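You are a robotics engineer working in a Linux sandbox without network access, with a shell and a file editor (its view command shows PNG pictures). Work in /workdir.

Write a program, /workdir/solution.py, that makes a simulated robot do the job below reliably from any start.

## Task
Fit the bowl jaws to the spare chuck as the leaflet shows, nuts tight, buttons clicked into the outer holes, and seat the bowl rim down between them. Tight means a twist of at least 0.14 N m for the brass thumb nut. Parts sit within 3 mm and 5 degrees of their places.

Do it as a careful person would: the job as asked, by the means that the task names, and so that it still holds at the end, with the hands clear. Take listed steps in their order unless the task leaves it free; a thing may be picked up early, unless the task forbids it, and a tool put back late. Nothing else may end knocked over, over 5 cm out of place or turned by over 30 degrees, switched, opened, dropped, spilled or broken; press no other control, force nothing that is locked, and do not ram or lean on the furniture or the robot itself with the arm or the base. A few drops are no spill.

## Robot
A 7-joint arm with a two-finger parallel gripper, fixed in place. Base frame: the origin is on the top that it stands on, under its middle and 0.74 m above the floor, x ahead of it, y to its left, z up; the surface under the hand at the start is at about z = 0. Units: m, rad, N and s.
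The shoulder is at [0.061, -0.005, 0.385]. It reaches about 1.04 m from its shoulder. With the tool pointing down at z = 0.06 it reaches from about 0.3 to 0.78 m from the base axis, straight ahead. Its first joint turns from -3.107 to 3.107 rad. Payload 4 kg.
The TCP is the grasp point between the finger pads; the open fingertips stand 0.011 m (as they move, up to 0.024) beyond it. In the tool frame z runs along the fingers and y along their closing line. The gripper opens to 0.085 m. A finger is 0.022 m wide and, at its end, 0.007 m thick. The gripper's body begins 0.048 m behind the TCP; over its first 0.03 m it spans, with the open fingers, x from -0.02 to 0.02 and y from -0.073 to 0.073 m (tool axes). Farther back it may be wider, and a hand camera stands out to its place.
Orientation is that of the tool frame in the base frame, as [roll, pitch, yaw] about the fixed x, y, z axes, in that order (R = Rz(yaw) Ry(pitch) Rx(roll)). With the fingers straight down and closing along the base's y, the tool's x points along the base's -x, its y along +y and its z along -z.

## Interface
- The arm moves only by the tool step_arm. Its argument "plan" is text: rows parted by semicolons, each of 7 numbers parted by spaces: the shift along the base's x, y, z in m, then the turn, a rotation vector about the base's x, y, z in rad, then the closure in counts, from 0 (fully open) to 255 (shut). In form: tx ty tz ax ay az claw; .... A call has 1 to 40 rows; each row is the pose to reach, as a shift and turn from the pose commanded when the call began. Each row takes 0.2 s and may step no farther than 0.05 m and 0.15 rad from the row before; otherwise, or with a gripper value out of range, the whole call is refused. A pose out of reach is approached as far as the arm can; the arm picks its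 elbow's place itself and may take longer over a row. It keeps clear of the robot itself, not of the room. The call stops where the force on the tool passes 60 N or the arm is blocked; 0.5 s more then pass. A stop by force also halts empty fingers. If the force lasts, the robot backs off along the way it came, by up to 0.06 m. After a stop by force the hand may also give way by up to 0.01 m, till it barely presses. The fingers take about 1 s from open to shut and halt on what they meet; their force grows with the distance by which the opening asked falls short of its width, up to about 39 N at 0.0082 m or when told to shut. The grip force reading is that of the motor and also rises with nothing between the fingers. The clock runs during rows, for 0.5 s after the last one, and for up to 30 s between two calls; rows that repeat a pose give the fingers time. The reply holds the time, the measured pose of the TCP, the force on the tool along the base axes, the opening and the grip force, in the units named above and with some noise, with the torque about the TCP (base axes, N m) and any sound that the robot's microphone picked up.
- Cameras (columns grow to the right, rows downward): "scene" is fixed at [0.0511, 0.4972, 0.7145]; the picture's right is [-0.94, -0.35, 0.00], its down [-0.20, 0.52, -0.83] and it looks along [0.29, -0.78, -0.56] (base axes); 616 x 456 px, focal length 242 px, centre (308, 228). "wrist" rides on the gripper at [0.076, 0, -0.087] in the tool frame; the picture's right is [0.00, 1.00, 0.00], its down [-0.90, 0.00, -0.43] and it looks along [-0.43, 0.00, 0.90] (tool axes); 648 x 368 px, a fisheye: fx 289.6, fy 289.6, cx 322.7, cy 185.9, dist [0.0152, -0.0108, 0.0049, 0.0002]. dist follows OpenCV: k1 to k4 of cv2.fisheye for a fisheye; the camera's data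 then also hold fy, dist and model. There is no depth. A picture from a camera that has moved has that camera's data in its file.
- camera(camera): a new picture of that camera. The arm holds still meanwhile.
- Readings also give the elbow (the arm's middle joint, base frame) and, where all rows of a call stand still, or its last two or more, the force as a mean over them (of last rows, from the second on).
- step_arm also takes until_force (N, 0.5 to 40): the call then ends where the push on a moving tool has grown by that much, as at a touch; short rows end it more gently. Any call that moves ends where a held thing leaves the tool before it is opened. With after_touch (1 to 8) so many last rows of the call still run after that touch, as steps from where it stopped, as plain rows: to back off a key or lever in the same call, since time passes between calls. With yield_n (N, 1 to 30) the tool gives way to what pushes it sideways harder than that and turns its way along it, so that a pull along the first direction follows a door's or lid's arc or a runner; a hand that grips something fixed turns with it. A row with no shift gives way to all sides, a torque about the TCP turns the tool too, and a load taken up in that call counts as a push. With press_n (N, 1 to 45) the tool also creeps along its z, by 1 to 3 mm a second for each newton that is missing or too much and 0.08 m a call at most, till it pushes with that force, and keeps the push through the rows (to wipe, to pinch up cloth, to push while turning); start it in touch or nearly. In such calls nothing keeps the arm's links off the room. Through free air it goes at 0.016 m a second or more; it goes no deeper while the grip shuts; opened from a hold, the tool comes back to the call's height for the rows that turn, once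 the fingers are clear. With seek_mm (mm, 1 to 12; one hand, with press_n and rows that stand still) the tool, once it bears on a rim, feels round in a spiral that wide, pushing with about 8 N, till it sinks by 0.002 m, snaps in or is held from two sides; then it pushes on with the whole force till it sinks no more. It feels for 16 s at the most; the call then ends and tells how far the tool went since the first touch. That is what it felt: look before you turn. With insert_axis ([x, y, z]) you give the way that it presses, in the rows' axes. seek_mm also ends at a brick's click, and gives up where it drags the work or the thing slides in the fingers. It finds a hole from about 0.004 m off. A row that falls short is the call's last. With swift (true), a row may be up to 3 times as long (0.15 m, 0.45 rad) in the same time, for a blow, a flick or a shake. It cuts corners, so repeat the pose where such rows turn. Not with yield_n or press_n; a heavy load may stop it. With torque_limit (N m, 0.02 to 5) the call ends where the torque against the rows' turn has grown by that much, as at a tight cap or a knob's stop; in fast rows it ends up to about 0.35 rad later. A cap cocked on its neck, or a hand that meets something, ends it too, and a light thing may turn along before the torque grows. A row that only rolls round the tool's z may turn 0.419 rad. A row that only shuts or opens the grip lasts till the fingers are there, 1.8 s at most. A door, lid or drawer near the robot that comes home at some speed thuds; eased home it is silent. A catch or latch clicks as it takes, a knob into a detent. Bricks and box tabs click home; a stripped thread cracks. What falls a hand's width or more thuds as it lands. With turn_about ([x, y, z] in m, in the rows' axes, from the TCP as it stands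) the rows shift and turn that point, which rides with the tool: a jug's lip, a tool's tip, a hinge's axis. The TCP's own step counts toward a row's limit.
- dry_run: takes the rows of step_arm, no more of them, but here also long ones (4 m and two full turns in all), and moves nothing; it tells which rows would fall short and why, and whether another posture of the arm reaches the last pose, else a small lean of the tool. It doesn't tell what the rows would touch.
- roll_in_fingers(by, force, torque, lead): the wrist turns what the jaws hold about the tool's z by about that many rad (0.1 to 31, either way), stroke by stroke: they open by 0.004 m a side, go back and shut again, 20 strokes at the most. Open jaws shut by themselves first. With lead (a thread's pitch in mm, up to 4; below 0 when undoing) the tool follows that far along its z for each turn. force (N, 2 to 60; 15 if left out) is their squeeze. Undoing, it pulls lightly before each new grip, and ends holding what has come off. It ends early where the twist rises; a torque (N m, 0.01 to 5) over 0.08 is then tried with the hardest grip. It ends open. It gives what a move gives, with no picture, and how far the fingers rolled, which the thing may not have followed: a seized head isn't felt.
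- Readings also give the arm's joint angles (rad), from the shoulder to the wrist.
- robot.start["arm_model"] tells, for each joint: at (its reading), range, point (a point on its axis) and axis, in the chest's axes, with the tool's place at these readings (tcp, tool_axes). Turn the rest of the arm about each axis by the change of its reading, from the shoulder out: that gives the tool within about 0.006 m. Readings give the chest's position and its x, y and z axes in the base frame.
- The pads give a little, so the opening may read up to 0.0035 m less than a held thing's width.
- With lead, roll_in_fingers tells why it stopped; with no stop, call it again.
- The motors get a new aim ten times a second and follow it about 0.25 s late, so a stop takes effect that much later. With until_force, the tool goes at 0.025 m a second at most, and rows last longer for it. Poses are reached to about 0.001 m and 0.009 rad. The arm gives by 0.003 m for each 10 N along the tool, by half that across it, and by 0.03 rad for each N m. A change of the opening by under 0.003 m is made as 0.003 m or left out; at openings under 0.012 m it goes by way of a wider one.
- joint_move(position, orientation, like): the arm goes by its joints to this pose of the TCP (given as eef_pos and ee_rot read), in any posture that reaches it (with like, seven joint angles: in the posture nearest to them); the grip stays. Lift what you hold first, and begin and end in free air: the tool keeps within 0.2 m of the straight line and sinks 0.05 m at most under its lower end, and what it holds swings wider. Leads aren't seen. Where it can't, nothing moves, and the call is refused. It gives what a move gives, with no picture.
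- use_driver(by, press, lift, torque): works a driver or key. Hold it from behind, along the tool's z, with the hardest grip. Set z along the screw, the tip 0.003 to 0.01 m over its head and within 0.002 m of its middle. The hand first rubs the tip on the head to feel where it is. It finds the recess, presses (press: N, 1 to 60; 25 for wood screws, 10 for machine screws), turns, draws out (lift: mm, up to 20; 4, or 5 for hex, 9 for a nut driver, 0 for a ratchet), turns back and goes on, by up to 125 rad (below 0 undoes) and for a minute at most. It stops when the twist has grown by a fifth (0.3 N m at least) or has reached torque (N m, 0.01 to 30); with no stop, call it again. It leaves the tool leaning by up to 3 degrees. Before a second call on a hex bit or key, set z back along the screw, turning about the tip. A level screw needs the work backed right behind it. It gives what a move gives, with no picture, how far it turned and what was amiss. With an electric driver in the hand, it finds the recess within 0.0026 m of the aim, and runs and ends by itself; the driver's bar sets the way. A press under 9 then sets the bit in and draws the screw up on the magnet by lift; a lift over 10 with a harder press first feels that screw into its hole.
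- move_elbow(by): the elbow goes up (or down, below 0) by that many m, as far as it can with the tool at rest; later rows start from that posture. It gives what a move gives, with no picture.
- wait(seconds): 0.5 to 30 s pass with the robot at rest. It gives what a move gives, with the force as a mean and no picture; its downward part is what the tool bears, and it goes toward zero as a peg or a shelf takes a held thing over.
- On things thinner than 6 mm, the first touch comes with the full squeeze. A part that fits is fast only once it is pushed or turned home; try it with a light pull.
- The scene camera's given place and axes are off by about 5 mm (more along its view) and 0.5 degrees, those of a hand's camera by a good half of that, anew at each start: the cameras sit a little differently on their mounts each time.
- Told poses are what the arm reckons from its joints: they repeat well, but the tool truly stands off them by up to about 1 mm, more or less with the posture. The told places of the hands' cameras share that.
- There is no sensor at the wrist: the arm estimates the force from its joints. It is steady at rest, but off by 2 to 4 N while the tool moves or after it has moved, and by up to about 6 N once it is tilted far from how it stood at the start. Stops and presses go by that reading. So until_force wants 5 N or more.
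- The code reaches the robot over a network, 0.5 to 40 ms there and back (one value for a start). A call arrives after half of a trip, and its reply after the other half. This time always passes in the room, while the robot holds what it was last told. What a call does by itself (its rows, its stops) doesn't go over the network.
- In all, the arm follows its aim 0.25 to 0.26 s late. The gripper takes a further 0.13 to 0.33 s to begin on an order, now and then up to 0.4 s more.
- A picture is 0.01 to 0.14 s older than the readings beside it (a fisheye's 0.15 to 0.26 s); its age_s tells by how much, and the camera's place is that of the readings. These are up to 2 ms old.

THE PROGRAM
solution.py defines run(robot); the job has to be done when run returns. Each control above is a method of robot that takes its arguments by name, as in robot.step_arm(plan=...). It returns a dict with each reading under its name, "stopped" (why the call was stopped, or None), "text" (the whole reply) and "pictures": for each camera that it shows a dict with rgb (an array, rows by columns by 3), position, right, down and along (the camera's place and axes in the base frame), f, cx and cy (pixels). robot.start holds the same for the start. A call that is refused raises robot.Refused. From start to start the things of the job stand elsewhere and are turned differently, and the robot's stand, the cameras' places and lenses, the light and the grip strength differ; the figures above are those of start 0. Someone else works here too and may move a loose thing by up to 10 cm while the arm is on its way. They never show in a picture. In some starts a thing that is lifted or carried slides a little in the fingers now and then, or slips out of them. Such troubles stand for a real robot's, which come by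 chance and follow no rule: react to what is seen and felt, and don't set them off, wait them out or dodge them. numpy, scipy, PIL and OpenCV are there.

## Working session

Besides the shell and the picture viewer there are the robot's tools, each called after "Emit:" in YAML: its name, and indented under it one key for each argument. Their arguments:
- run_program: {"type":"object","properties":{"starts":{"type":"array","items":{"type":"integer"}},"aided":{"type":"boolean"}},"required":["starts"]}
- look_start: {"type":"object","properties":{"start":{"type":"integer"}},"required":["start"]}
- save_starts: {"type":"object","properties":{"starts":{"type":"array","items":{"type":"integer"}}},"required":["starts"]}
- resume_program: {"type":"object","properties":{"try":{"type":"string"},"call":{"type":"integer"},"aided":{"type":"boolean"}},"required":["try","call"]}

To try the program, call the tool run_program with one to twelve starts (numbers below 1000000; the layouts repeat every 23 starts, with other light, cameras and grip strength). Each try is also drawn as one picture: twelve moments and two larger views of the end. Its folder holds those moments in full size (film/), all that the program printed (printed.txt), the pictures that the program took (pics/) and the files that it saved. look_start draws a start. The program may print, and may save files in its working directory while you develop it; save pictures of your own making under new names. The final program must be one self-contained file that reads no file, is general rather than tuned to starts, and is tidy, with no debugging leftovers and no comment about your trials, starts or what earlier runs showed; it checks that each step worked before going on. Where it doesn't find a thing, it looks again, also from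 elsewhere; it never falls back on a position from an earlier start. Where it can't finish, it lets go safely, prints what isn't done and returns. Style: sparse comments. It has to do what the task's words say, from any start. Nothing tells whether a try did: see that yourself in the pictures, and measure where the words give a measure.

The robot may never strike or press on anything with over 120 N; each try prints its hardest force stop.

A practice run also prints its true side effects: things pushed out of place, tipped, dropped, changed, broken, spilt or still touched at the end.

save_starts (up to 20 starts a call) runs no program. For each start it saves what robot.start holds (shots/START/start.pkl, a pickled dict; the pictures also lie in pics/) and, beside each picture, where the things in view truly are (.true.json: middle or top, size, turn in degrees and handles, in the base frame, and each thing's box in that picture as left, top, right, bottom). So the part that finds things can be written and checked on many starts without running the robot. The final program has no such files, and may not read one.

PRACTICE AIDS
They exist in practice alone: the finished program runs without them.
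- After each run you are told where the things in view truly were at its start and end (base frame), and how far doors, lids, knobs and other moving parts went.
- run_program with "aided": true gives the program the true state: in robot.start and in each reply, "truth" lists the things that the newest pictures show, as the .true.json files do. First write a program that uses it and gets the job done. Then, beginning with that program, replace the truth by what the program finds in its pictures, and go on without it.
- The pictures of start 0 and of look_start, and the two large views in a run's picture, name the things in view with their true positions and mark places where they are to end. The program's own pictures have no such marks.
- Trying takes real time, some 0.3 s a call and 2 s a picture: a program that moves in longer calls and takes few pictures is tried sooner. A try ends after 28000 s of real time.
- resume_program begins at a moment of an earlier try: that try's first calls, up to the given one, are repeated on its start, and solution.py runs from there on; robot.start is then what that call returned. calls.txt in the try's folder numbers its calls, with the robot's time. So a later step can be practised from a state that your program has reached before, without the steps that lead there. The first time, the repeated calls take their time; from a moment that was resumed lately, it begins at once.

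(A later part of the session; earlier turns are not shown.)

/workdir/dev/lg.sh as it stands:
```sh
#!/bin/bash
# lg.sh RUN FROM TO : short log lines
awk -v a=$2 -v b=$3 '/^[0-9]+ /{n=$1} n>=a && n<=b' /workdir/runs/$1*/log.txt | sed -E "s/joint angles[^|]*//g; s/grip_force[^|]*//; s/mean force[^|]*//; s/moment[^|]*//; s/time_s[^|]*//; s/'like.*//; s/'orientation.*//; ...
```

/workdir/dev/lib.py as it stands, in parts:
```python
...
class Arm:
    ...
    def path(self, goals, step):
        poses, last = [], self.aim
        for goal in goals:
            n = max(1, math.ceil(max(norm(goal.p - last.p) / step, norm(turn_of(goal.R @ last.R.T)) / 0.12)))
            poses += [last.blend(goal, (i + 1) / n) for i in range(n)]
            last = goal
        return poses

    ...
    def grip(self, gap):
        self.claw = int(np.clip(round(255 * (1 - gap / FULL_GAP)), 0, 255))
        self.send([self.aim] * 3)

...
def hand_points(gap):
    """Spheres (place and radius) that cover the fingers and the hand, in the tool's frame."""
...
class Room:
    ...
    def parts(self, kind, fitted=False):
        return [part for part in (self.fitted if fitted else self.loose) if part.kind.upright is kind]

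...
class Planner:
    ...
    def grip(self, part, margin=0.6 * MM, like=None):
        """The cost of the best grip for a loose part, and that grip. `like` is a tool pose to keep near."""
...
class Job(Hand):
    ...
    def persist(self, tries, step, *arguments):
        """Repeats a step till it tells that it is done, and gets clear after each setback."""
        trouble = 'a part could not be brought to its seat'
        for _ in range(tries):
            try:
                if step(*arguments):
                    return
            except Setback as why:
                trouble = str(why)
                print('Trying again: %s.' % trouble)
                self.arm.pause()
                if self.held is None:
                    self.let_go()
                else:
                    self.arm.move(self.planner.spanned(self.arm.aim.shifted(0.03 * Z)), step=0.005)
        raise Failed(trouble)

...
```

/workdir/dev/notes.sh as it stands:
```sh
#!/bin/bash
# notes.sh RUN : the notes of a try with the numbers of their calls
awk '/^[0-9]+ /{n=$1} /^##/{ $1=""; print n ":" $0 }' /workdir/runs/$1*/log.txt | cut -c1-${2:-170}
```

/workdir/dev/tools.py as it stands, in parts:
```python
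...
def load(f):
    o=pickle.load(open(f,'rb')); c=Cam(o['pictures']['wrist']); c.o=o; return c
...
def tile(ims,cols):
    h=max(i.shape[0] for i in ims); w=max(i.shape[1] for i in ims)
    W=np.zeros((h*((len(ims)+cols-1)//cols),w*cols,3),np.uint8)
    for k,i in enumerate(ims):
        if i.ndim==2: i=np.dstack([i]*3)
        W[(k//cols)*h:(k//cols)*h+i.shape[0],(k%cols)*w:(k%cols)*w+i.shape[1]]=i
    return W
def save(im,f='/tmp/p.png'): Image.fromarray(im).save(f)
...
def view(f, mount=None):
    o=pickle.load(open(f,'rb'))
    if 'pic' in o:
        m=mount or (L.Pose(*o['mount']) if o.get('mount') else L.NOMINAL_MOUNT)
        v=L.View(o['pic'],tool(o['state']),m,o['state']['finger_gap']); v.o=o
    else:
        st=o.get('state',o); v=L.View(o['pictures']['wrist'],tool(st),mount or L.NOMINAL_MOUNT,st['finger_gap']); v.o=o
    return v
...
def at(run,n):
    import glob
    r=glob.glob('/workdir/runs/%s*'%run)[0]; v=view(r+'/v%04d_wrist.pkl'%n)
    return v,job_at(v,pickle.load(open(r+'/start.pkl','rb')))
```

Emit:
run_program:
  starts: [120,143,115,124,132,135,116,117,118,119,121,122]
  aided: true

```text
start 120: the program ran to its end; ended at 610 s after 329 calls; force stops 0; side effects: none; picture: runs/026_start120/film.png
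truly, at the start (base frame, m): spare chuck middle [0.501, 0.074, 0.051], turned -123.0 degrees; jaw plate middle [0.23, -0.233, 0.02], turned -140.0 degrees; jaw plate middle [0.409, -0.112, 0.023], turned -160.0 degrees; jaw plate middle [0.18, -0.08, 0.02], turned -104.0 degrees; jaw plate middle [0.376, -0.025, 0.023], turned -145.0 degrees; turned bowl middle [0.628, 0.278, 0.046], turned 37.0 degrees; brass thumb nut middle [0.316, -0.286, 0.025], turned -105.0 degrees; rubber button middle [0.663, 0.105, 0.022], turned 37.0 degrees; rubber button middle [0.703, 0.135, 0.022], turned 37.0 degrees; brass thumb nut middle [0.373, -0.229, 0.025], turned 38.0 degrees; rubber button middle [0.743, 0.165, 0.022], turned 37.0 degrees; rubber button middle [0.783, 0.194, 0.022], turned 37.0 degrees; brass thumb nut middle [0.42, -0.192, 0.025], turned 38.0 degrees; rubber button middle [0.633, 0.145, 0.022], turned 37.0 degrees; rubber button middle [0.673, 0.175, 0.022], turned 37.0 degrees; brass thumb nut middle [0.467, -0.155, 0.025], turned 38.0 degrees
truly, at the end (base frame, m): spare chuck middle [0.501, 0.074, 0.051], turned -123.0 degrees; jaw plate middle [0.527, 0.113, 0.085], turned -33.0 degrees; jaw plate middle [0.475, 0.034, 0.085], turned 147.0 degrees; jaw plate middle [0.461, 0.1, 0.085], turned 57.0 degrees; jaw plate middle [0.541, 0.048, 0.085], turned -123.0 degrees; turned bowl middle [0.628, 0.278, 0.046], turned 37.0 degrees; brass thumb nut middle [0.319, -0.288, 0.025], turned -105.0 degrees; rubber button middle [0.663, 0.105, 0.022], turned 37.0 degrees; rubber button middle [0.703, 0.135, 0.022], turned 37.0 degrees; brass thumb nut middle [0.375, -0.231, 0.025], turned 39.0 degrees; rubber button middle [0.743, 0.165, 0.022], turned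 37.0 degrees; rubber button middle [0.783, 0.194, 0.022], turned 37.0 degrees; brass thumb nut middle [0.421, -0.194, 0.025], turned 39.0 degrees; rubber button middle [0.633, 0.145, 0.022], turned 37.0 degrees; rubber button middle [0.673, 0.175, 0.022], turned 37.0 degrees; brass thumb nut middle [0.468, -0.156, 0.025], turned 39.0 degrees
[326] The jaws are fitted and the bowl is seated.

start 143: the program ran to its end; ended at 579 s after 315 calls; force stops 0; side effects: none; picture: runs/026_start143/film.png
truly, at the start (base frame, m): spare chuck middle [0.501, 0.074, 0.051], turned -123.0 degrees; jaw plate middle [0.23, -0.233, 0.02], turned -140.0 degrees; jaw plate middle [0.409, -0.112, 0.023], turned -160.0 degrees; jaw plate middle [0.18, -0.08, 0.02], turned -104.0 degrees; jaw plate middle [0.376, -0.025, 0.023], turned -145.0 degrees; turned bowl middle [0.628, 0.278, 0.046], turned 37.0 degrees; brass thumb nut middle [0.316, -0.286, 0.025], turned -105.0 degrees; rubber button middle [0.663, 0.105, 0.022], turned 37.0 degrees; rubber button middle [0.703, 0.135, 0.022], turned 37.0 degrees; brass thumb nut middle [0.373, -0.229, 0.025], turned 38.0 degrees; brass thumb nut middle [0.42, -0.192, 0.025], turned 38.0 degrees; rubber button middle [0.633, 0.145, 0.022], turned 37.0 degrees; rubber button middle [0.673, 0.175, 0.022], turned 37.0 degrees; brass thumb nut middle [0.467, -0.155, 0.025], turned 38.0 degrees; rubber button middle [0.713, 0.205, 0.022], turned 37.0 degrees; jaw board middle [0.335, -0.132, 0.013], turned 38.0 degrees
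truly, at the end (base frame, m): spare chuck middle [0.501, 0.074, 0.051], turned -123.0 degrees; jaw plate middle [0.461, 0.1, 0.085], turned 57.0 degrees; jaw plate middle [0.475, 0.034, 0.085], turned 147.0 degrees; jaw plate middle [0.526, 0.114, 0.085], turned -33.0 degrees; jaw plate middle [0.54, 0.048, 0.085], turned -123.0 degrees; turned bowl middle [0.628, 0.278, 0.046], turned 37.0 degrees; brass thumb nut middle [0.319, -0.289, 0.025], turned -105.0 degrees; rubber button middle [0.663, 0.105, 0.022], turned 37.0 degrees; rubber button middle [0.703, 0.135, 0.022], turned 37.0 degrees; brass thumb nut middle [0.375, -0.232, 0.025], turned 39.0 degrees; rubber button middle [0.743, 0.165, 0.022], turned 37.0 degrees; rubber button middle [0.783, 0.194, 0.022], turned 37.0 degrees; brass thumb nut middle [0.422, -0.194, 0.025], turned 39.0 degrees; rubber button middle [0.633, 0.145, 0.022], turned 37.0 degrees; rubber button middle [0.673, 0.175, 0.022], turned 37.0 degrees; brass thumb nut middle [0.468, -0.156, 0.025], turned 39.0 degrees
[312] The jaws are fitted and the bowl is seated.

start 115: the program ran to its end; ended at 331 s after 184 calls; force stops 0; side effects: none; picture: runs/026_start115/film.png
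truly, at the start (base frame, m): spare chuck middle [0.5, -0.064, 0.051], turned 139.0 degrees; jaw plate middle [0.751, -0.285, 0.023], turned 135.0 degrees; jaw plate middle [0.623, -0.167, 0.023], turned 126.0 degrees; jaw plate middle [0.725, -0.415, 0.021], turned 12.0 degrees; jaw plate middle [0.584, -0.26, 0.023], turned 135.0 degrees; turned bowl middle [0.285, 0.042, 0.046], turned 131.0 degrees; brass thumb nut middle [0.824, -0.244, 0.025], turned 135.0 degrees; rubber button middle [0.455, 0.091, 0.022], turned 131.0 degrees; rubber button middle [0.422, 0.129, 0.022], turned 131.0 degrees; brass thumb nut middle [0.781, -0.218, 0.025], turned -97.0 degrees; rubber button middle [0.389, 0.166, 0.022], turned 131.0 degrees; rubber button middle [0.357, 0.204, 0.022], turned 131.0 degrees; brass thumb nut middle [0.739, -0.159, 0.025], turned 135.0 degrees; rubber button middle [0.417, 0.058, 0.022], turned 131.0 degrees; rubber button middle [0.385, 0.096, 0.022], turned 131.0 degrees; brass thumb nut middle [0.696, -0.117, 0.025], turned 135.0 degrees
truly, at the end (base frame, m): spare chuck middle [0.5, -0.064, 0.051], turned 139.0 degrees; jaw plate middle [0.464, -0.034, 0.085], turned 49.0 degrees; jaw plate middle [0.537, -0.095, 0.085], turned -131.0 degrees; jaw plate middle [0.531, -0.028, 0.085], turned -41.0 degrees; jaw plate middle [0.47, -0.1, 0.085], turned 139.0 degrees; turned bowl middle [0.285, 0.042, 0.046], turned 131.0 degrees; brass thumb nut middle [0.824, -0.244, 0.025], turned 135.0 degrees; rubber button middle [0.455, 0.091, 0.022], turned 131.0 degrees; rubber button middle [0.422, 0.129, 0.022], turned 131.0 degrees; brass thumb nut middle [0.781, -0.218, 0.025], turned -97.0 degrees; rubber button middle [0.389, 0.166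, 0.022], turned 131.0 degrees; rubber button middle [0.357, 0.204, 0.022], turned 131.0 degrees; brass thumb nut middle [0.739, -0.159, 0.025], turned 135.0 degrees; rubber button middle [0.417, 0.058, 0.022], turned 131.0 degrees; rubber button middle [0.385, 0.096, 0.022], turned 131.0 degrees; brass thumb nut middle [0.696, -0.117, 0.025], turned 135.0 degrees
[181] The jaws are fitted and the bowl is seated.

start 124: the program ran to its end; ended at 343 s after 196 calls; force stops 0; side effects: none; picture: runs/026_start124/film.png
truly, at the start (base frame, m): spare chuck middle [0.562, -0.095, 0.051], turned 149.0 degrees; jaw plate middle [0.784, -0.322, 0.023], turned 136.0 degrees; jaw plate middle [0.686, -0.228, 0.023], turned 136.0 degrees; jaw plate middle [0.755, -0.461, 0.02], turned 98.0 degrees; jaw plate middle [0.617, -0.3, 0.023], turned 136.0 degrees; turned bowl middle [0.347, 0.01, 0.046], turned 140.0 degrees; brass thumb nut middle [0.84, -0.283, 0.025], turned -146.0 degrees; rubber button middle [0.507, 0.085, 0.022], turned 140.0 degrees; rubber button middle [0.468, 0.117, 0.022], turned 140.0 degrees; brass thumb nut middle [0.813, -0.237, 0.025], turned 136.0 degrees; rubber button middle [0.43, 0.149, 0.022], turned 140.0 degrees; rubber button middle [0.391, 0.181, 0.022], turned 140.0 degrees; brass thumb nut middle [0.769, -0.196, 0.025], turned 136.0 degrees; rubber button middle [0.475, 0.047, 0.022], turned 140.0 degrees; rubber button middle [0.436, 0.079, 0.022], turned 140.0 degrees; brass thumb nut middle [0.726, -0.154, 0.025], turned 136.0 degrees
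truly, at the end (base frame, m): spare chuck middle [0.562, -0.095, 0.051], turned 149.0 degrees; jaw plate middle [0.521, -0.071, 0.085], turned 59.0 degrees; jaw plate middle [0.603, -0.12, 0.085], turned -121.0 degrees; jaw plate middle [0.586, -0.054, 0.085], turned -31.0 degrees; jaw plate middle [0.537, -0.136, 0.085], turned 149.0 degrees; turned bowl middle [0.347, 0.01, 0.046], turned 140.0 degrees; brass thumb nut middle [0.84, -0.283, 0.025], turned -146.0 degrees; rubber button middle [0.507, 0.085, 0.022], turned 140.0 degrees; rubber button middle [0.468, 0.117, 0.022], turned 140.0 degrees; brass thumb nut middle [0.813, -0.237, 0.025], turned 136.0 degrees; rubber button middle [0.43, 0.149, 0.022], turned 140.0 degrees; rubber button middle [0.391, 0.181, 0.022], turned 140.0 degrees; brass thumb nut middle [0.769, -0.196, 0.025], turned 136.0 degrees; rubber button middle [0.475, 0.047, 0.022], turned 140.0 degrees; rubber button middle [0.436, 0.079, 0.022], turned 140.0 degrees; brass thumb nut middle [0.726, -0.154, 0.025], turned 136.0 degrees
[193] The jaws are fitted and the bowl is seated.

start 132: the program ran to its end; ended at 405 s after 242 calls; force stops 0; side effects: none; picture: runs/026_start132/film.png
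truly, at the start (base frame, m): spare chuck middle [0.544, -0.037, 0.051], turned 138.0 degrees; jaw plate middle [0.781, -0.348, 0.022], turned -138.0 degrees; jaw plate middle [0.66, -0.178, 0.023], turned 134.0 degrees; jaw plate middle [0.637, -0.385, 0.018], turned -7.0 degrees; jaw plate middle [0.588, -0.247, 0.023], turned 134.0 degrees; turned bowl middle [0.29, 0.058, 0.046], turned 132.0 degrees; brass thumb nut middle [0.805, -0.232, 0.025], turned -101.0 degrees; rubber button middle [0.459, 0.109, 0.022], turned 132.0 degrees; rubber button middle [0.425, 0.146, 0.022], turned 132.0 degrees; brass thumb nut middle [0.786, -0.192, 0.025], turned 134.0 degrees; rubber button middle [0.392, 0.183, 0.022], turned 132.0 degrees; rubber button middle [0.359, 0.22, 0.022], turned 132.0 degrees; brass thumb nut middle [0.745, -0.149, 0.025], turned 134.0 degrees; rubber button middle [0.421, 0.075, 0.022], turned 132.0 degrees; rubber button middle [0.388, 0.113, 0.022], turned 132.0 degrees; rubber button middle [0.355, 0.15, 0.022], turned 132.0 degrees
truly, at the end (base frame, m): spare chuck middle [0.544, -0.037, 0.051], turned 138.0 degrees; jaw plate middle [0.509, -0.006, 0.085], turned 48.0 degrees; jaw plate middle [0.58, -0.069, 0.085], turned -132.0 degrees; jaw plate middle [0.576, -0.002, 0.085], turned -42.0 degrees; jaw plate middle [0.513, -0.073, 0.085], turned 139.0 degrees; turned bowl middle [0.29, 0.058, 0.046], turned 132.0 degrees; brass thumb nut middle [0.805, -0.232, 0.025], turned -101.0 degrees; rubber button middle [0.459, 0.109, 0.022], turned 132.0 degrees; rubber button middle [0.425, 0.146, 0.022], turned 132.0 degrees; brass thumb nut middle [0.786, -0.192, 0.025], turned 134.0 degrees; rubber button middle [0.392, 0.183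, 0.022], turned 132.0 degrees; rubber button middle [0.359, 0.22, 0.022], turned 132.0 degrees; brass thumb nut middle [0.745, -0.149, 0.025], turned 134.0 degrees; rubber button middle [0.421, 0.075, 0.022], turned 132.0 degrees; rubber button middle [0.388, 0.113, 0.022], turned 132.0 degrees; brass thumb nut middle [0.703, -0.106, 0.025], turned 134.0 degrees
[239] The jaws are fitted and the bowl is seated.

start 135: the program ran to its end; ended at 394 s after 223 calls; force stops 0; side effects: none; picture: runs/026_start135/film.png
truly, at the start (base frame, m): spare chuck middle [0.507, -0.071, 0.051], turned 154.0 degrees; jaw plate middle [0.797, -0.364, 0.016], turned 44.0 degrees; jaw plate middle [0.643, -0.172, 0.023], turned -58.0 degrees; jaw plate middle [0.633, -0.459, 0.016], turned -144.0 degrees; jaw plate middle [0.573, -0.262, 0.023], turned 131.0 degrees; turned bowl middle [0.265, 0.018, 0.046], turned 135.0 degrees; brass thumb nut middle [0.813, -0.262, 0.025], turned 131.0 degrees; rubber button middle [0.431, 0.078, 0.022], turned 135.0 degrees; rubber button middle [0.396, 0.113, 0.022], turned 135.0 degrees; brass thumb nut middle [0.774, -0.217, 0.025], turned 131.0 degrees; rubber button middle [0.361, 0.148, 0.022], turned 135.0 degrees; rubber button middle [0.325, 0.184, 0.022], turned 135.0 degrees; brass thumb nut middle [0.734, -0.172, 0.025], turned 131.0 degrees; rubber button middle [0.396, 0.042, 0.022], turned 135.0 degrees; rubber button middle [0.361, 0.078, 0.022], turned 135.0 degrees; brass thumb nut middle [0.701, -0.138, 0.025], turned -22.0 degrees
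truly, at the end (base frame, m): spare chuck middle [0.507, -0.071, 0.051], turned 154.0 degrees; jaw plate middle [0.528, -0.029, 0.085], turned -26.0 degrees; jaw plate middle [0.464, -0.051, 0.085], turned 64.0 degrees; jaw plate middle [0.487, -0.113, 0.085], turned 154.0 degrees; jaw plate middle [0.55, -0.092, 0.085], turned -116.0 degrees; turned bowl middle [0.265, 0.018, 0.046], turned 135.0 degrees; brass thumb nut middle [0.813, -0.262, 0.025], turned 131.0 degrees; rubber button middle [0.431, 0.078, 0.022], turned 135.0 degrees; rubber button middle [0.396, 0.113, 0.022], turned 135.0 degrees; brass thumb nut middle [0.774, -0.217, 0.025], turned 131.0 degrees; rubber button middle [0.361, 0.148, 0.022], turned 135.0 degrees; rubber button middle [0.325, 0.184, 0.022], turned 135.0 degrees; brass thumb nut middle [0.734, -0.172, 0.025], turned 131.0 degrees; rubber button middle [0.396, 0.042, 0.022], turned 135.0 degrees; rubber button middle [0.361, 0.078, 0.022], turned 135.0 degrees; brass thumb nut middle [0.701, -0.138, 0.025], turned -22.0 degrees
[220] The jaws are fitted and the bowl is seated.

start 116: the program ran to its end; ended at 1109 s after 660 calls; force stops 0; side effects: none; picture: runs/026_start116/film.png
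truly, at the start (base frame, m): spare chuck middle [0.5, -0.028, 0.051], turned -39.0 degrees; jaw plate middle [0.708, -0.242, 0.023], turned 135.0 degrees; jaw plate middle [0.611, -0.146, 0.023], turned 135.0 degrees; jaw plate middle [0.619, -0.388, 0.019], turned 62.0 degrees; jaw plate middle [0.541, -0.217, 0.023], turned 135.0 degrees; turned bowl middle [0.261, 0.075, 0.046], turned 137.0 degrees; brass thumb nut middle [0.78, -0.2, 0.025], turned 135.0 degrees; rubber button middle [0.425, 0.139, 0.022], turned 137.0 degrees; rubber button middle [0.389, 0.174, 0.022], turned 137.0 degrees; brass thumb nut middle [0.738, -0.158, 0.025], turned 135.0 degrees; rubber button middle [0.353, 0.208, 0.022], turned 137.0 degrees; rubber button middle [0.316, 0.242, 0.022], turned 137.0 degrees; brass thumb nut middle [0.695, -0.116, 0.025], turned 135.0 degrees; rubber button middle [0.391, 0.103, 0.022], turned 137.0 degrees; rubber button middle [0.355, 0.137, 0.022], turned 137.0 degrees; brass thumb nut middle [0.652, -0.074, 0.025], turned 135.0 degrees
truly, at the end (base frame, m): spare chuck middle [0.5, -0.028, 0.051], turned -39.0 degrees; jaw plate middle [0.463, 0.001, 0.085], turned 51.0 degrees; jaw plate middle [0.529, 0.009, 0.085], turned -39.0 degrees; jaw plate middle [0.47, -0.065, 0.085], turned 142.0 degrees; jaw plate middle [0.536, -0.058, 0.085], turned -128.0 degrees; turned bowl middle [0.261, 0.075, 0.046], turned 137.0 degrees; brass thumb nut middle [0.474, -0.008, 0.103], turned 96.0 degrees; rubber button middle [0.425, 0.139, 0.022], turned 137.0 degrees; rubber button middle [0.389, 0.174, 0.022], turned 137.0 degrees; brass thumb nut middle [0.52, -0.003, 0.103], turned 150.0 degrees; rubber button middle [0.353, 0.208, 0.022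], turned 137.0 degrees; rubber button middle [0.316, 0.242, 0.022], turned 137.0 degrees; brass thumb nut middle [0.695, -0.116, 0.025], turned 135.0 degrees; rubber button middle [0.391, 0.103, 0.022], turned 137.0 degrees; rubber button middle [0.355, 0.137, 0.022], turned 137.0 degrees; brass thumb nut middle [0.479, -0.054, 0.103], turned 161.0 degrees
[657] Stopped: no grip on a thumb nut is clear. Not fitted: 1 x thumb nut, 8 x button, 1 x bowl.

start 117: the program ran to its end; ended at 1659 s after 996 calls; force stops 0; side effects: bj nut3 on the floor; picture: runs/026_start117/film.png
truly, at the start (base frame, m): spare chuck middle [0.525, -0.105, 0.051], turned 137.0 degrees; jaw plate middle [0.752, -0.353, 0.023], turned 134.0 degrees; jaw plate middle [0.658, -0.255, 0.023], turned 134.0 degrees; jaw plate middle [0.646, -0.499, 0.015], turned -60.0 degrees; jaw plate middle [0.584, -0.302, 0.023], turned 141.0 degrees; turned bowl middle [0.282, -0.031, 0.046], turned 135.0 degrees; brass thumb nut middle [0.826, -0.314, 0.025], turned 134.0 degrees; rubber button middle [0.449, 0.028, 0.022], turned 135.0 degrees; rubber button middle [0.414, 0.064, 0.022], turned 135.0 degrees; brass thumb nut middle [0.787, -0.286, 0.025], turned 149.0 degrees; rubber button middle [0.379, 0.099, 0.022], turned 135.0 degrees; rubber button middle [0.343, 0.135, 0.022], turned 135.0 degrees; brass thumb nut middle [0.743, -0.227, 0.025], turned 134.0 degrees; rubber button middle [0.413, -0.007, 0.022], turned 135.0 degrees; rubber button middle [0.378, 0.028, 0.022], turned 135.0 degrees; brass thumb nut middle [0.701, -0.184, 0.025], turned 134.0 degrees
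truly, at the end (base frame, m): spare chuck middle [0.525, -0.105, 0.051], turned 137.0 degrees; jaw plate middle [0.49, -0.072, 0.085], turned 47.0 degrees; jaw plate middle [0.559, -0.138, 0.085], turned -133.0 degrees; jaw plate middle [0.557, -0.071, 0.085], turned -43.0 degrees; jaw plate middle [0.491, -0.139, 0.085], turned 137.0 degrees; turned bowl middle [0.282, -0.031, 0.046], turned 135.0 degrees; brass thumb nut middle [0.501, -0.082, 0.103], turned -120.0 degrees; rubber button middle [0.449, 0.028, 0.022], turned 135.0 degrees; rubber button middle [0.414, 0.064, 0.022], turned 135.0 degrees; brass thumb nut middle [0.502, -0.129, 0.103], turned -166.0 degrees; rubber button middle [0.379, 0.099, 0.022], turned 135.0 degrees; rubber button middle [0.343, 0.135, 0.022], turned 135.0 degrees; brass thumb nut middle [0.549, -0.128, 0.103], turned -91.0 degrees; rubber button middle [0.413, -0.007, 0.022], turned 135.0 degrees; rubber button middle [0.378, 0.028, 0.022], turned 135.0 degrees; rubber button middle [0.343, 0.064, 0.022], turned 135.0 degrees
[993] Stopped: a thumb nut is not to be found. Not fitted: 1 x thumb nut, 8 x button, 1 x bowl.

start 118: the program ran to its end; ended at 1546 s after 893 calls; force stops 0; side effects: none; picture: runs/026_start118/film.png
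truly, at the start (base frame, m): spare chuck middle [0.494, -0.029, 0.051], turned 122.0 degrees; jaw plate middle [0.716, -0.25, 0.023], turned 135.0 degrees; jaw plate middle [0.62, -0.154, 0.023], turned 135.0 degrees; jaw plate middle [0.641, -0.413, 0.018], turned 71.0 degrees; jaw plate middle [0.549, -0.225, 0.023], turned 135.0 degrees; turned bowl middle [0.265, 0.074, 0.046], turned 139.0 degrees; brass thumb nut middle [0.786, -0.185, 0.025], turned 87.0 degrees; rubber button middle [0.426, 0.145, 0.022], turned 139.0 degrees; rubber button middle [0.389, 0.178, 0.022], turned 139.0 degrees; brass thumb nut middle [0.746, -0.166, 0.025], turned 135.0 degrees; rubber button middle [0.351, 0.211, 0.022], turned 139.0 degrees; rubber button middle [0.313, 0.244, 0.022], turned 139.0 degrees; brass thumb nut middle [0.724, -0.126, 0.025], turned 13.0 degrees; rubber button middle [0.393, 0.108, 0.022], turned 139.0 degrees; rubber button middle [0.356, 0.14, 0.022], turned 139.0 degrees; brass thumb nut middle [0.661, -0.081, 0.025], turned 135.0 degrees
truly, at the end (base frame, m): spare chuck middle [0.494, -0.029, 0.051], turned 122.0 degrees; jaw plate middle [0.52, -0.07, 0.085], turned -148.0 degrees; jaw plate middle [0.535, -0.004, 0.085], turned -58.0 degrees; jaw plate middle [0.469, 0.011, 0.085], turned 32.0 degrees; jaw plate middle [0.454, -0.055, 0.085], turned 122.0 degrees; turned bowl middle [0.265, 0.074, 0.046], turned 139.0 degrees; brass thumb nut middle [0.477, -0.001, 0.103], turned 134.0 degrees; rubber button middle [0.426, 0.145, 0.022], turned 139.0 degrees; rubber button middle [0.389, 0.178, 0.022], turned 139.0 degrees; brass thumb nut middle [0.512, -0.057, 0.103], turned 25.0 degrees; rubber button middle [0.351, 0.211,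 0.022], turned 139.0 degrees; rubber button middle [0.313, 0.244, 0.022], turned 139.0 degrees; brass thumb nut middle [0.522, -0.012, 0.103], turned -2.0 degrees; rubber button middle [0.393, 0.108, 0.022], turned 139.0 degrees; rubber button middle [0.356, 0.14, 0.022], turned 139.0 degrees; brass thumb nut middle [1.051, -0.398, 0.011], turned 130.0 degrees
[890] Stopped: there is no clear way. Not fitted: 1 x thumb nut, 8 x button, 1 x bowl.

start 119: the program ran to its end; ended at 3074 s after 1836 calls; force stops 1, the hardest at 60 N; side effects: none; picture: runs/026_start119/film.png
truly, at the start (base frame, m): spare chuck middle [0.519, -0.069, 0.051], turned -7.0 degrees; jaw plate middle [0.751, -0.285, 0.023], turned 135.0 degrees; jaw plate middle [0.655, -0.189, 0.023], turned 135.0 degrees; jaw plate middle [0.661, -0.364, 0.023], turned 25.0 degrees; jaw plate middle [0.584, -0.26, 0.023], turned 135.0 degrees; turned bowl middle [0.307, 0.041, 0.046], turned 139.0 degrees; brass thumb nut middle [0.824, -0.244, 0.025], turned 135.0 degrees; rubber button middle [0.469, 0.113, 0.022], turned 139.0 degrees; rubber button middle [0.431, 0.146, 0.022], turned 139.0 degrees; brass thumb nut middle [0.767, -0.186, 0.025], turned -93.0 degrees; rubber button middle [0.393, 0.179, 0.022], turned 139.0 degrees; rubber button middle [0.355, 0.211, 0.022], turned 139.0 degrees; brass thumb nut middle [0.739, -0.159, 0.025], turned 135.0 degrees; rubber button middle [0.436, 0.075, 0.022], turned 139.0 degrees; rubber button middle [0.398, 0.108, 0.022], turned 139.0 degrees; brass thumb nut middle [0.697, -0.117, 0.025], turned 135.0 degrees
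truly, at the end (base frame, m): spare chuck middle [0.519, -0.069, 0.051], turned -7.0 degrees; jaw plate middle [0.566, -0.075, 0.085], turned 84.0 degrees; jaw plate middle [0.472, -0.063, 0.085], turned 81.0 degrees; jaw plate middle [0.525, -0.022, 0.085], turned -8.0 degrees; jaw plate middle [0.513, -0.116, 0.085], turned 172.0 degrees; turned bowl middle [0.307, 0.041, 0.046], turned 139.0 degrees; brass thumb nut middle [0.523, -0.036, 0.103], turned 150.0 degrees; rubber button middle [0.463, -0.036, 0.094], turned 49.0 degrees; rubber button middle [0.487, -0.125, 0.094], turned 131.0 degrees; brass thumb nut middle [0.552, -0.073, 0.103], turned 56.0 degrees; rubber button middle [0.502, -0.006, 0.094], turned 151.0 degrees; rubber button middle [0.456, -0.086, 0.094], turned 105.0 degrees; brass thumb nut middle [0.515, -0.101, 0.103], turned -164.0 degrees; rubber button middle [0.582, -0.051, 0.094], turned 165.0 degrees; rubber button middle [0.536, -0.132, 0.094], turned 123.0 degrees; brass thumb nut middle [0.486, -0.064, 0.103], turned -160.0 degrees
[1833] Not done: 2 buttons sit in their holes without having clicked.

start 121: the program ran to its end; ended at 1617 s after 912 calls; force stops 0; side effects: bj nut3 on the floor; picture: runs/026_start121/film.png
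truly, at the start (base frame, m): spare chuck middle [0.294, -0.357, 0.051], turned -45.0 degrees; jaw plate middle [0.329, -0.683, 0.023], turned 90.0 degrees; jaw plate middle [0.329, -0.547, 0.023], turned 90.0 degrees; jaw plate middle [0.221, -0.72, 0.023], turned 122.0 degrees; jaw plate middle [0.229, -0.547, 0.023], turned 90.0 degrees; turned bowl middle [0.238, -0.129, 0.046], turned 89.0 degrees; brass thumb nut middle [0.41, -0.705, 0.025], turned 90.0 degrees; rubber button middle [0.397, -0.206, 0.022], turned 89.0 degrees; rubber button middle [0.397, -0.156, 0.022], turned 89.0 degrees; brass thumb nut middle [0.399, -0.619, 0.025], turned -91.0 degrees; brass thumb nut middle [0.41, -0.585, 0.025], turned 90.0 degrees; rubber button middle [0.347, -0.155, 0.022], turned 89.0 degrees; brass thumb nut middle [0.41, -0.525, 0.025], turned 90.0 degrees; rubber button middle [0.349, -0.055, 0.022], turned 89.0 degrees; bowl jaws leaflet middle [0.022, -0.39, 0.133], turned 89.0 degrees
truly, at the end (base frame, m): spare chuck middle [0.294, -0.357, 0.051], turned -45.0 degrees; jaw plate middle [0.328, -0.391, 0.085], turned -135.0 degrees; jaw plate middle [0.261, -0.323, 0.085], turned 45.0 degrees; jaw plate middle [0.328, -0.324, 0.085], turned -45.0 degrees; jaw plate middle [0.26, -0.391, 0.085], turned 135.0 degrees; turned bowl middle [0.238, -0.129, 0.046], turned 89.0 degrees; brass thumb nut middle [0.296, -0.422, 0.021], turned -56.0 degrees; rubber button middle [0.397, -0.206, 0.022], turned 89.0 degrees; rubber button middle [0.397, -0.156, 0.022], turned 89.0 degrees; brass thumb nut middle [0.271, -0.334, 0.103], turned 20.0 degrees; rubber button middle [0.398, -0.106, 0.022], turned 89.0 degrees; rubber button middle [0.399, -0.056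, 0.022], turned 89.0 degrees; brass thumb nut middle [0.271, -0.38, 0.103], turned 165.0 degrees; rubber button middle [0.347, -0.205, 0.022], turned 89.0 degrees; rubber button middle [0.347, -0.155, 0.022], turned 89.0 degrees; rubber button middle [0.348, -0.105, 0.022], turned 89.0 degrees
[909] Stopped: a thumb nut is not to be found. Not fitted: 2 x thumb nut, 8 x button, 1 x bowl.

start 122: the program ran to its end; ended at 2243 s after 1276 calls; force stops 0; side effects: bj nut3 on the floor; picture: runs/026_start122/film.png
truly, at the start (base frame, m): spare chuck middle [0.489, -0.047, 0.051], turned 144.0 degrees; jaw plate middle [0.744, -0.293, 0.023], turned 128.0 degrees; jaw plate middle [0.661, -0.185, 0.023], turned 128.0 degrees; jaw plate middle [0.637, -0.438, 0.015], turned 113.0 degrees; jaw plate middle [0.582, -0.246, 0.023], turned 128.0 degrees; turned bowl middle [0.301, 0.053, 0.046], turned 135.0 degrees; rubber button middle [0.467, 0.113, 0.022], turned 135.0 degrees; rubber button middle [0.431, 0.148, 0.022], turned 135.0 degrees; brass thumb nut middle [0.764, -0.212, 0.025], turned 159.0 degrees; rubber button middle [0.396, 0.184, 0.022], turned 135.0 degrees; rubber button middle [0.361, 0.219, 0.022], turned 135.0 degrees; brass thumb nut middle [0.748, -0.166, 0.025], turned 128.0 degrees; rubber button middle [0.431, 0.078, 0.022], turned 135.0 degrees; rubber button middle [0.396, 0.113, 0.022], turned 135.0 degrees; brass thumb nut middle [0.712, -0.119, 0.025], turned 128.0 degrees; rubber button middle [0.361, 0.148, 0.022], turned 135.0 degrees
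truly, at the end (base frame, m): spare chuck middle [0.489, -0.047, 0.051], turned 144.0 degrees; jaw plate middle [0.451, -0.019, 0.085], turned 54.0 degrees; jaw plate middle [0.528, -0.075, 0.085], turned -126.0 degrees; jaw plate middle [0.517, -0.008, 0.085], turned -36.0 degrees; jaw plate middle [0.461, -0.085, 0.085], turned 144.0 degrees; turned bowl middle [0.301, 0.053, 0.046], turned 135.0 degrees; brass thumb nut middle [0.47, -0.073, 0.103], turned -18.0 degrees; rubber button middle [0.467, 0.113, 0.022], turned 135.0 degrees; rubber button middle [0.431, 0.148, 0.022], turned 135.0 degrees; brass thumb nut middle [0.462, -0.027, 0.103], turned 173.0 degrees; rubber button middle [0.396, 0.184, 0.022], turned 135.0 degrees; rubber button middle [0.361, 0.219, 0.022], turned 135.0 degrees; brass thumb nut middle [0.509, -0.02, 0.103], turned 109.0 degrees; rubber button middle [0.431, 0.078, 0.022], turned 135.0 degrees; rubber button middle [0.396, 0.113, 0.022], turned 135.0 degrees; rubber button middle [0.361, 0.148, 0.022], turned 135.0 degrees
[1273] Stopped: a thumb nut is not to be found. Not fitted: 1 x thumb nut, 8 x button, 1 x bowl.
```

```bash
cd /workdir/dev; for s in 120 143; do ./notes.sh 026_start$s 110 | grep -v -E 'sight|offer|feel|lower|confirm|cal |search' | tail -n +8 | sed 's/jaw plate//' | tr '\n' ';'; echo; echo; done; for s in 116 118; do echo == $s; ./notes.sh 026_start$s 110 | grep -v -E 'sight|offer|feel|lower|confirm|cal |slipped' | sed 's/jaw plate/P/; s/thumb nut/N/; s/Trying again/T/; s/\[[^]]*0\. *\] \[/[/' | awk '!/search/||!p{print} {p=/search/}' | head -60 | tr '\n' ';'; echo; done
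```

```text
144: located  [ 0.1793 -0.0778 0.0245] 28.2158 -104.483;144: nudge [31.3063 21.5107 1.0997] [-0.1664 0.6209 -0.766 ];163: located  [ 0.1777 -0.0514 0.021 ] 14.8622 -82.1577;163: nudge [22.6899 30.3894 -2.3775] [-0.3536 0.3536 -0.866 ];180: located  [ 0.1834 -0.0251 0.0187] 15.5181 -73.8673;180: nudge [17.7207 33.6151 0.0349] [-0.25 0.433 -0.866];197: nudge [ 34.3453 -16.2605 0. ] [-0.483 0.1294 -0.866 ];214: nudge [ 19.9145 -32.3638 0. ] [-0.433 -0.25 -0.866];231: nudge [ 0.5481 -37.996 0. ] [-0.2962 -0.171 -0.9397];248: located  [ 0.1786 -0.0514 0.0097] 0.8964 -164.0259;248: nudge [12.2601 35.964 -0.5291] [-0.7399 0.1983 -0.6428];265: located  [ 0.1904 -0.0328 0.0097] 0.4168 179.176;265: grip 0.0585 30.0 2.6472 False;273: park [ 0.3694 -0.1172 0.028 ] [-0.4999 -0.0022 -0.8661];276: parked [-0.1186 0.2418 -0.3504] [ 0.1 -1.7 1.5];285: grip 0.0585 0.0 0.0 True;293: Trying again: the  slipped out of the fingers.;307: grip 0.0585 0.0 0.0 True;326: The jaws are fitted and the bowl is seated.;

134: nudge [31.2115 21.6454 1.1486] [-0.1664 0.6209 -0.766 ];153: located  [ 0.1775 -0.0508 0.0207] 14.3695 -82.9578;153: nudge [23.1425 30.0422 -2.4268] [-0.3536 0.3536 -0.866 ];170: located  [ 0.1837 -0.0246 0.0184] 14.9235 -74.6986;170: nudge [18.2621 33.3241 -0.0389] [-0.25 0.433 -0.866];187: nudge [ 34.376 -16.1954 0. ] [-0.483 0.1294 -0.866 ];204: nudge [ 20.1461 -32.2201 0. ] [-0.433 -0.25 -0.866];221: nudge [ 1.554 -37.9682 0. ] [-0.2418 -0.2418 -0.9397];238: nudge [ 9.4648 36.8024 0. ] [-0.6209 0.1664 -0.766 ];255: nudge [13.0984 20.1512 0. ] [-0.6428 0. -0.766 ];272: grip 0.0585 25.0 2.3227 False;280: park [ 0.3683 -0.1157 0.028 ] [-0.4214 0.0027 -0.9069];283: parked [ 0.0066 -0.2978 -0.2 ] [1.8 0.3 1.3];292: grip 0.0585 0.0 0.0 True;312: The jaws are fitted and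 the bowl is seated.;

== 116
31: search [3, 4];40: found [4, 4, 8, 1] True;40: hard False;47: located P [ 0.6182 -0.3887 0.0237] 15.125 62.4544;47: grip 0.0585 0.0 0.0 True;56: dropped P [ 0.5676 -0.2459 0.1083];63: search [3];82: located P [ 0.5612 -0.2318 0.0384] 0.3141 63.6027;82: grip 0.0585 0.0 0.0 True;110: located P [ 0.6117 -0.1466 0.0286] 0.0648 135.2322;110: grip 0.0585 0.0 0.0 True;119: dropped P [ 0.6105 -0.1451 0.1039];126: search [3];133: grip 0.0585 0.0 0.0 True;161: grip 0.0585 0.0 0.0 True;191: located P [ 0.6111 -0.1438 0.0287] 0.1462 134.8932;191: grip 0.0585 0.0 0.0 True;219: located N 0 0.7663 [ 0.6524 -0.0738 0.032 ];219: grip 0.0208 0.0 0.0 True;230: dropped N [ 0.6277 -0.0665 0.1284];237: search [4];244: located N 0 0.837 [ 0.7376 -0.1584 0.032 ];244: grip 0.0208 0.0 0.0 True;267: located N 0 0.837 [ 0.7804 -0.2006 0.032 ];267: grip 0.0208 5.0 0.1745 True;276: dropped N [ 0.7668 -0.1925 0.1383];283: search [2];296: located N 0 0.7989 [ 0.6953 -0.1161 0.032 ];296: T: no grip on a N is clear.;306: located N 1 0.55 [ 0.6436 -0.1246 0.0388];306: grip 0.0208 50.0 1.7453 True;314: park [ 0.6081 -0.1346 0.032 ] [-0.4936 -0.4137 -0.765 ];323: parked [0.2483 0.2671 0.5446] [0.7 2.2 1. ];332: located N 0 0.7283 [ 0.608 -0.1336 0.032 ];332: grip 0.0208 0.0 0.0 True;358: located N 0 0.7935 [ 0.6949 -0.1162 0.032 ];358: T: no grip on a N is clear.;368: located N 0 0.8098 [ 0.6949 -0.1162 0.032 ];368: T: no grip on a N is clear.;378: located N 1 0.5667 [ 0.7171 -0.031 0.0208];378: grip 0.0208 0.0 4.0 False;388: park [ 0.6224 -0.0638 0.0388] [-0.0013 -0.0016 -1. ];391: parked [ 0.2497 0.3632 -0.1 ] [-0.7 1. -0.8];401: T: a N is not where it was.;408: search [2];415: located N 1 0.5131 [ 0.6218 -0.0638 0.0388];415: grip 0.0208 -30.0 2.3562 True;425: park [ 0.6219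 -0.0638 0.032 ] [ 0.1532 0.8542 -0.4969];430: parked [ 0.2373 -0.0177 0.1088] [ 1.4 -1.2 0.3];441: located N 0 0.663 [ 0.6229 -0.0637 0.032 ];441: grip 0.0208 0.0 0.0 True;447: T: there is no clear way.;449: T: there is no clear way.;451: park [ 0.6219 -0.0638 0.032 ] [-0.0034 -0.0061 -1. ];456: parked [-0.3345 -0.1271 -0.2013] [ 1. 0.6 -0.4];465: located N 0 0.7989 [ 0.695 -0.1159 0.032 ];465: T: no grip on a N is clear.;475: located N 0 0.8261 [ 0.6217 -0.064 0.032 ];475: grip 0.0208 0.0 0.0 True;504: located N 0 0.8261 [ 0.6949 -0.1161 0.032 ];
== 118
27: found [4, 4, 8, 1] True;27: hard False;34: located P [ 0.6395 -0.4144 0.0228] 14.7987 70.7248;34: grip 0.0585 0.0 0.0 True;45: dropped P [ 0.5695 -0.238 0.1277];52: search [4];59: T: a P is not where it was.;69: grip 0.0585 0.0 0.0 True;96: located P [ 0.5948 -0.2364 0.0348] 12.563 74.7494;96: grip 0.0585 0.0 0.225 True;107: dropped P [ 0.5773 -0.1918 0.1477];114: search [3];121: located P [ 0.5713 -0.1909 0.0381] 0.3316 74.6295;121: grip 0.0585 0.0 0.0 True;149: grip 0.0585 0.0 0.0 True;177: located P [ 0.6211 -0.1524 0.0283] 0.1679 137.9514;177: grip 0.0585 0.0 0.0 True;205: located N 0 0.7174 [ 0.6607 -0.0819 0.032 ];205: grip 0.0208 0.0 0.0 True;215: dropped N [ 0.6559 -0.0802 0.1334];222: search [3];241: located N 0 0.7391 [ 0.7237 -0.1266 0.032 ];241: grip 0.0208 0.0 0.0 True;264: located N 0 0.788 [ 0.7456 -0.167 0.032 ];264: grip 0.0208 0.0 0.0 True;273: dropped N [ 0.7103 -0.1475 0.1293];280: search [2];299: located N 0 0.7826 [ 0.7856 -0.1862 0.032 ];299: grip 0.0208 5.0 0.1745 True;323: located N 1 0.5889 [ 0.723 -0.1534 0.0388];323: grip 0.0208 50.0 1.7453 True;332: park [ 0.6585 -0.1564 0.032 ] [-0.3262 -0.5571 -0.7637];339: parked [ 0.5923 -0.0606 -2.0149] [0.7 1. 7. ];349: located N 2 0.6516 [ 0.6589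 -0.1572 0.032 ];349: grip 0.0208 50.0 1.7453 True;359: park [ 0.6591 -0.1281 0.0388] [ 0.1146 0.6338 -0.765 ];364: parked [ 0.6138 -0.0095 0.7366] [ 1.5 -0.5 3.6];373: located N 1 0.6278 [ 0.6615 -0.1283 0.0388];373: grip 0.0208 0.0 4.0 False;379: T: the fingers did not take the N.;387: search [0];438: located N 1 0.5944 [ 0.6621 -0.1257 0.0388];438: grip 0.0208 50.0 1.7453 True;450: park [ 0.6727 -0.114 0.032 ] [ 0.1082 0.6349 -0.765 ];455: parked [ 0.3044 -0.2965 0.4717] [-1.1 0.5 3.4];464: located N 0 0.7826 [ 0.6741 -0.1145 0.032 ];464: grip 0.0208 0.0 0.0 True;473: dropped N [ 0.6353 -0.0966 0.1071];480: search [1];533: located N 0 0.6793 [ 0.655 -0.0982 0.032 ];533: grip 0.0208 0.0 0.0 True;554: search [0];582: T: a N is not to be found.;589: search [0];621: T: a N is not where it was.;628: search [0];639: T: there is no clear way.;647: search [0];658: T: there is no clear way.;666: search [0];
```

```bash
cd /workdir/dev; cat > /tmp/a.py <<'E'
import sys; sys.path.insert(0,'/workdir/dev')
from tools import *
for n in (237,296,441,504):
    v,j=at('026_start116',n)
    print(n,[(p.kind.upright.lies.index(p.kind),p.middle.round(3).tolist()) for p in j.room.parts(L.NUT)])
    print('   truth',[(t['centre'],t['tilt']) for t in v.o['truth'] if 'nut' in t['name']])
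print(np.array(j.room.pegs).round(3).tolist())
part=[p for p in j.room.parts(L.NUT) if abs(p.middle[0]-.695)<.01][0]
print(j.planner.grip(part)[0], j.planner.grip(part,-3e-3)[0])
ims=[view('/workdir/runs/026_start116/v%04d_wrist.pkl'%n).rgb for n in (237,296)]
save(tile(ims,2))
E
python3 /tmp/a.py; ./lg.sh 026_start116 442 452 200; grep -n -B1 "stopped.*force\|passes 60\|60 N" /workdir/runs/026_start119/log.txt | cut -c1-60 | head
```

```text
237 [(0, [0.696, -0.117, 0.032]), (0, [0.78, -0.2, 0.032]), (0, [0.738, -0.158, 0.032])]
   truth [([0.78, -0.2, 0.025], 0), ([0.738, -0.158, 0.025], 0), ([0.695, -0.116, 0.025], 0), ([0.716, -0.033, 0.011], 90)]
296 [(0, [0.695, -0.116, 0.032]), (1, [0.718, -0.034, 0.021]), (1, [0.64, -0.122, 0.039])]
   truth [([0.643, -0.121, 0.029], 90), ([0.695, -0.116, 0.025], 0), ([0.716, -0.033, 0.011], 90)]
441 [(0, [0.623, -0.063, 0.032]), (0, [0.696, -0.116, 0.032])]
   truth [([0.474, -0.008, 0.103], 0), ([0.52, -0.003, 0.103], 0), ([0.695, -0.116, 0.025], 0), ([0.623, -0.063, 0.025], 0)]
504 [(0, [0.695, -0.116, 0.032])]
   truth [([0.695, -0.116, 0.025], 0), ([0.479, -0.054, 0.103], 0)]
[[0.652, -0.074, 0.018], [0.695, -0.116, 0.018], [0.737, -0.159, 0.018], [0.78, -0.201, 0.018]]
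inf 0.3181775406027398
442 step_arm {'rows': (3, ' 0 0 0 0 0 0 158')} -> p: [0.6227, -0.0633, 0.0794] ee_rot: [3.138, 0.004, -2.513] F: [0.3, -0.1, -0.9] g: 0.0324 
443 step_arm {'rows': (4, ' 0.0001 0.0001 -0.0118 -0.0051 0.0014 -0.1050 158')} -> p: [0.6228, -0.0639, 0.067] ee_rot: [-3.138, -0.006, -2.616] F: [1.7, 2.2, -0.9] g: 0.0324 
444 step_arm {'until_force': 8, 'rows': (6, ' 0 0 -0.0220 0 0 0 158')} -> p: [0.6229, -0.0632, 0.0456] ee_rot: [-3.138, -0.006, -2.616] F: [0.7, 1.3, -1.3] g: 0.0324 
445 step_arm {'rows': (3, ' 0 0 0 0 0 0 255')} -> p: [0.6229, -0.0632, 0.0456] ee_rot: [-3.138, -0.004, -2.616] F: [0.3, 1.2, -1.5] g: 0.0209 
446 step_arm {'rows': (6, ' 0 0 0.0120 0 0 0 255')} -> p: [0.6228, -0.0637, 0.0577] ee_rot: [-3.138, -0.006, -2.616] F: [-0.3, -0.3, 0.6] g: 0.0209 
447 step_arm {'rows': (5, ' 0 0 0.0250 0 0 0 255')} -> p: [0.6227, -0.0632, 0.0823] ee_rot: [-3.138, -0.004, -2.616] F: [1.3, 0.6, -1.8] g: 0.0209 
## Trying again: there is no clear way.
449 step_arm {'rows': (7, ' 0 0 0.0300 0 0 0 255')} -> p: [0.6224, -0.0634, 0.1128] ee_rot: [-3.138, -0.006, -2.616] F: [-0.2, 0.1, -1.7] g: 0.0209 
## Trying again: there is no clear way.
451 step_arm {'rows': (7, ' 0 0 0.0300 0 0 0 255')} -> p: [0.623, -0.0635, 0.1429] ee_rot: [-3.138, -0.004, -2.616] F: [0.6, 0.9, -1.1] g: 0.0209 
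## park [ 0.6219 -0.0638 0.032 ] [-0.0034 -0.0061 -1. ]
452 joint_move {'position': [0.623, -0.0635, 0.34], -> p: [0.6233, -0.064, 0.3397] ee_rot: [-3.136, -0.002, -2.613] F: [1.2, 0.6, -2.6] g: 0.0204 
248-122 step_arm {'until_force': 6, 'rows': (15, ' 0.00000 0
249:     -> time_s: 222.5 | eef_pos: [0.525, -0.0221, 0.1007
--
309-150 step_arm {'until_force': 6, 'rows': (15, ' 0.00000 0
310:     -> time_s: 264.2 | eef_pos: [0.4721, -0.062, 0.1007
--
467-225 step_arm {'until_force': 6, 'rows': (15, ' 0.00000 0
468:     -> time_s: 388.3 | eef_pos: [0.5659, -0.0748, 0.100
--
577-276 step_arm {'until_force': 6, 'rows': (16, ' 0.00000 0
```

View /tmp/p.png

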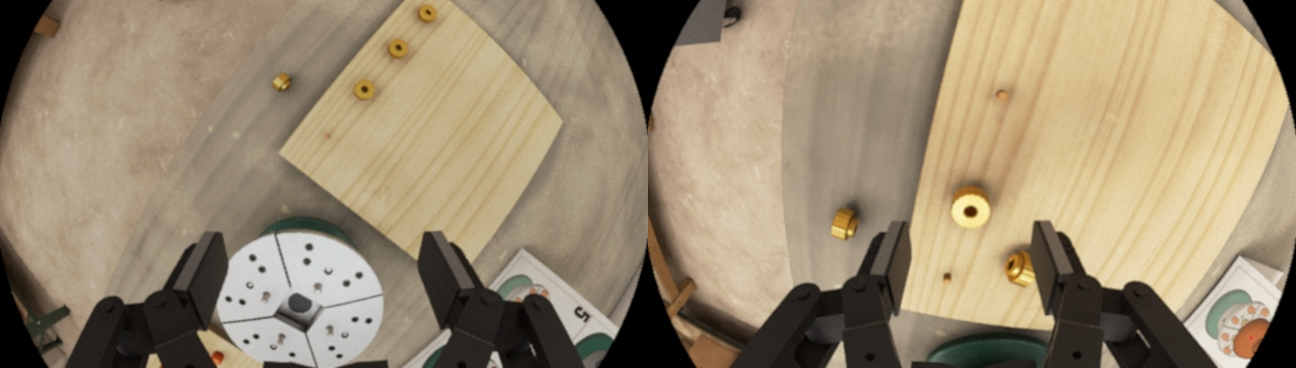

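```bash
cd /workdir/dev; cat > /tmp/a.py <<'E'
import sys,glob; sys.path.insert(0,'/workdir/dev')
from tools import *
prev=None
for f in sorted(glob.glob('/workdir/runs/026_start116/v0[0-4]*.pkl')):
    w=pickle.load(open(f,'rb'))['world']
    if not w or w['chuck'] is None: continue
    s=[(n,p[0].round(3).tolist()) for n,p in w['loose'] if n.startswith(('button','bowl')) and p[0][1]<0.03]
    if s!=prev: print(f[-14:-10],s); prev=s
v,j=at('026_start116',504)
part=[p for p in j.room.parts(L.NUT) if abs(p.middle[0]-.695)<.01][0]
g=j.planner.grip(part,-3e-3)[1]; pose=part.pose@g.tool; sp=L.hand_points(g.opening); P=pose(sp[:,:3])
for i,s in enumerate(j.room.fixed+[p.solid for p in j.room.loose+j.room.fitted]):
    d=((P@s[:,:3].T+s[:,3]).max(1)-sp[:,3]).min()
    if d<0.005: print(i,len(j.room.fixed),d)
print(pose.p,part.pose.p,part.pose.R, j.room.boards[L.JAW_BOARD].p)
E
python3 /tmp/a.py; grep -n "force on\|60" /workdir/runs/026_start119/log.txt | grep -o "^[0-9]*:.*stopped[^|]*" | grep -v "grown\|touch" | sed 's/:.*stopped/ /' | head
```

```text
0024 []
0082 [("button'", [0.691, -0.117, 0.034])]
8 20 0.0037857265753356746
28 20 0.004527766195052907
[ 0.695  -0.1162  0.0453] [ 0.695  -0.1162  0.032 ] [[1. 0. 0.]
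 [0. 1. 0.]
 [0. 0. 1.]] [ 0.6456 -0.2087  0.    ]
249  in row 15: the force on the tool changed by as much as was asked; the commanded pose now lies on the row's line, as far along as the tool got
310  in row 15: the force on the tool changed by as much as was asked; the commanded pose now lies on the row's line, as far along as the tool got
468  in row 15: the force on the tool changed by as much as was asked; the commanded pose now lies on the row's line, as far along as the tool got
578  in row 13: the force on the tool changed by as much as was asked; the commanded pose now lies on the row's line, as far along as the tool got
677  in row 13: the force on the tool changed by as much as was asked; the commanded pose now lies on the row's line, as far along as the tool got
789  in row 10: the force on the tool changed by as much as was asked; the commanded pose now lies on the row's line, as far along as the tool got
870  in row 3: the force on the tool changed by as much as was asked; the commanded pose now lies on the row's line, as far along as the tool got
913  in row 3: the force on the tool changed by as much as was asked; the commanded pose now lies on the row's line, as far along as the tool got
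962  in row 11: the force on the tool changed by as much as was asked; the commanded pose now lies on the row's line, as far along as the tool got
1012  in row 11: the force on the tool changed by as much as was asked; the commanded pose now lies on the row's line, as far along as the tool got
```

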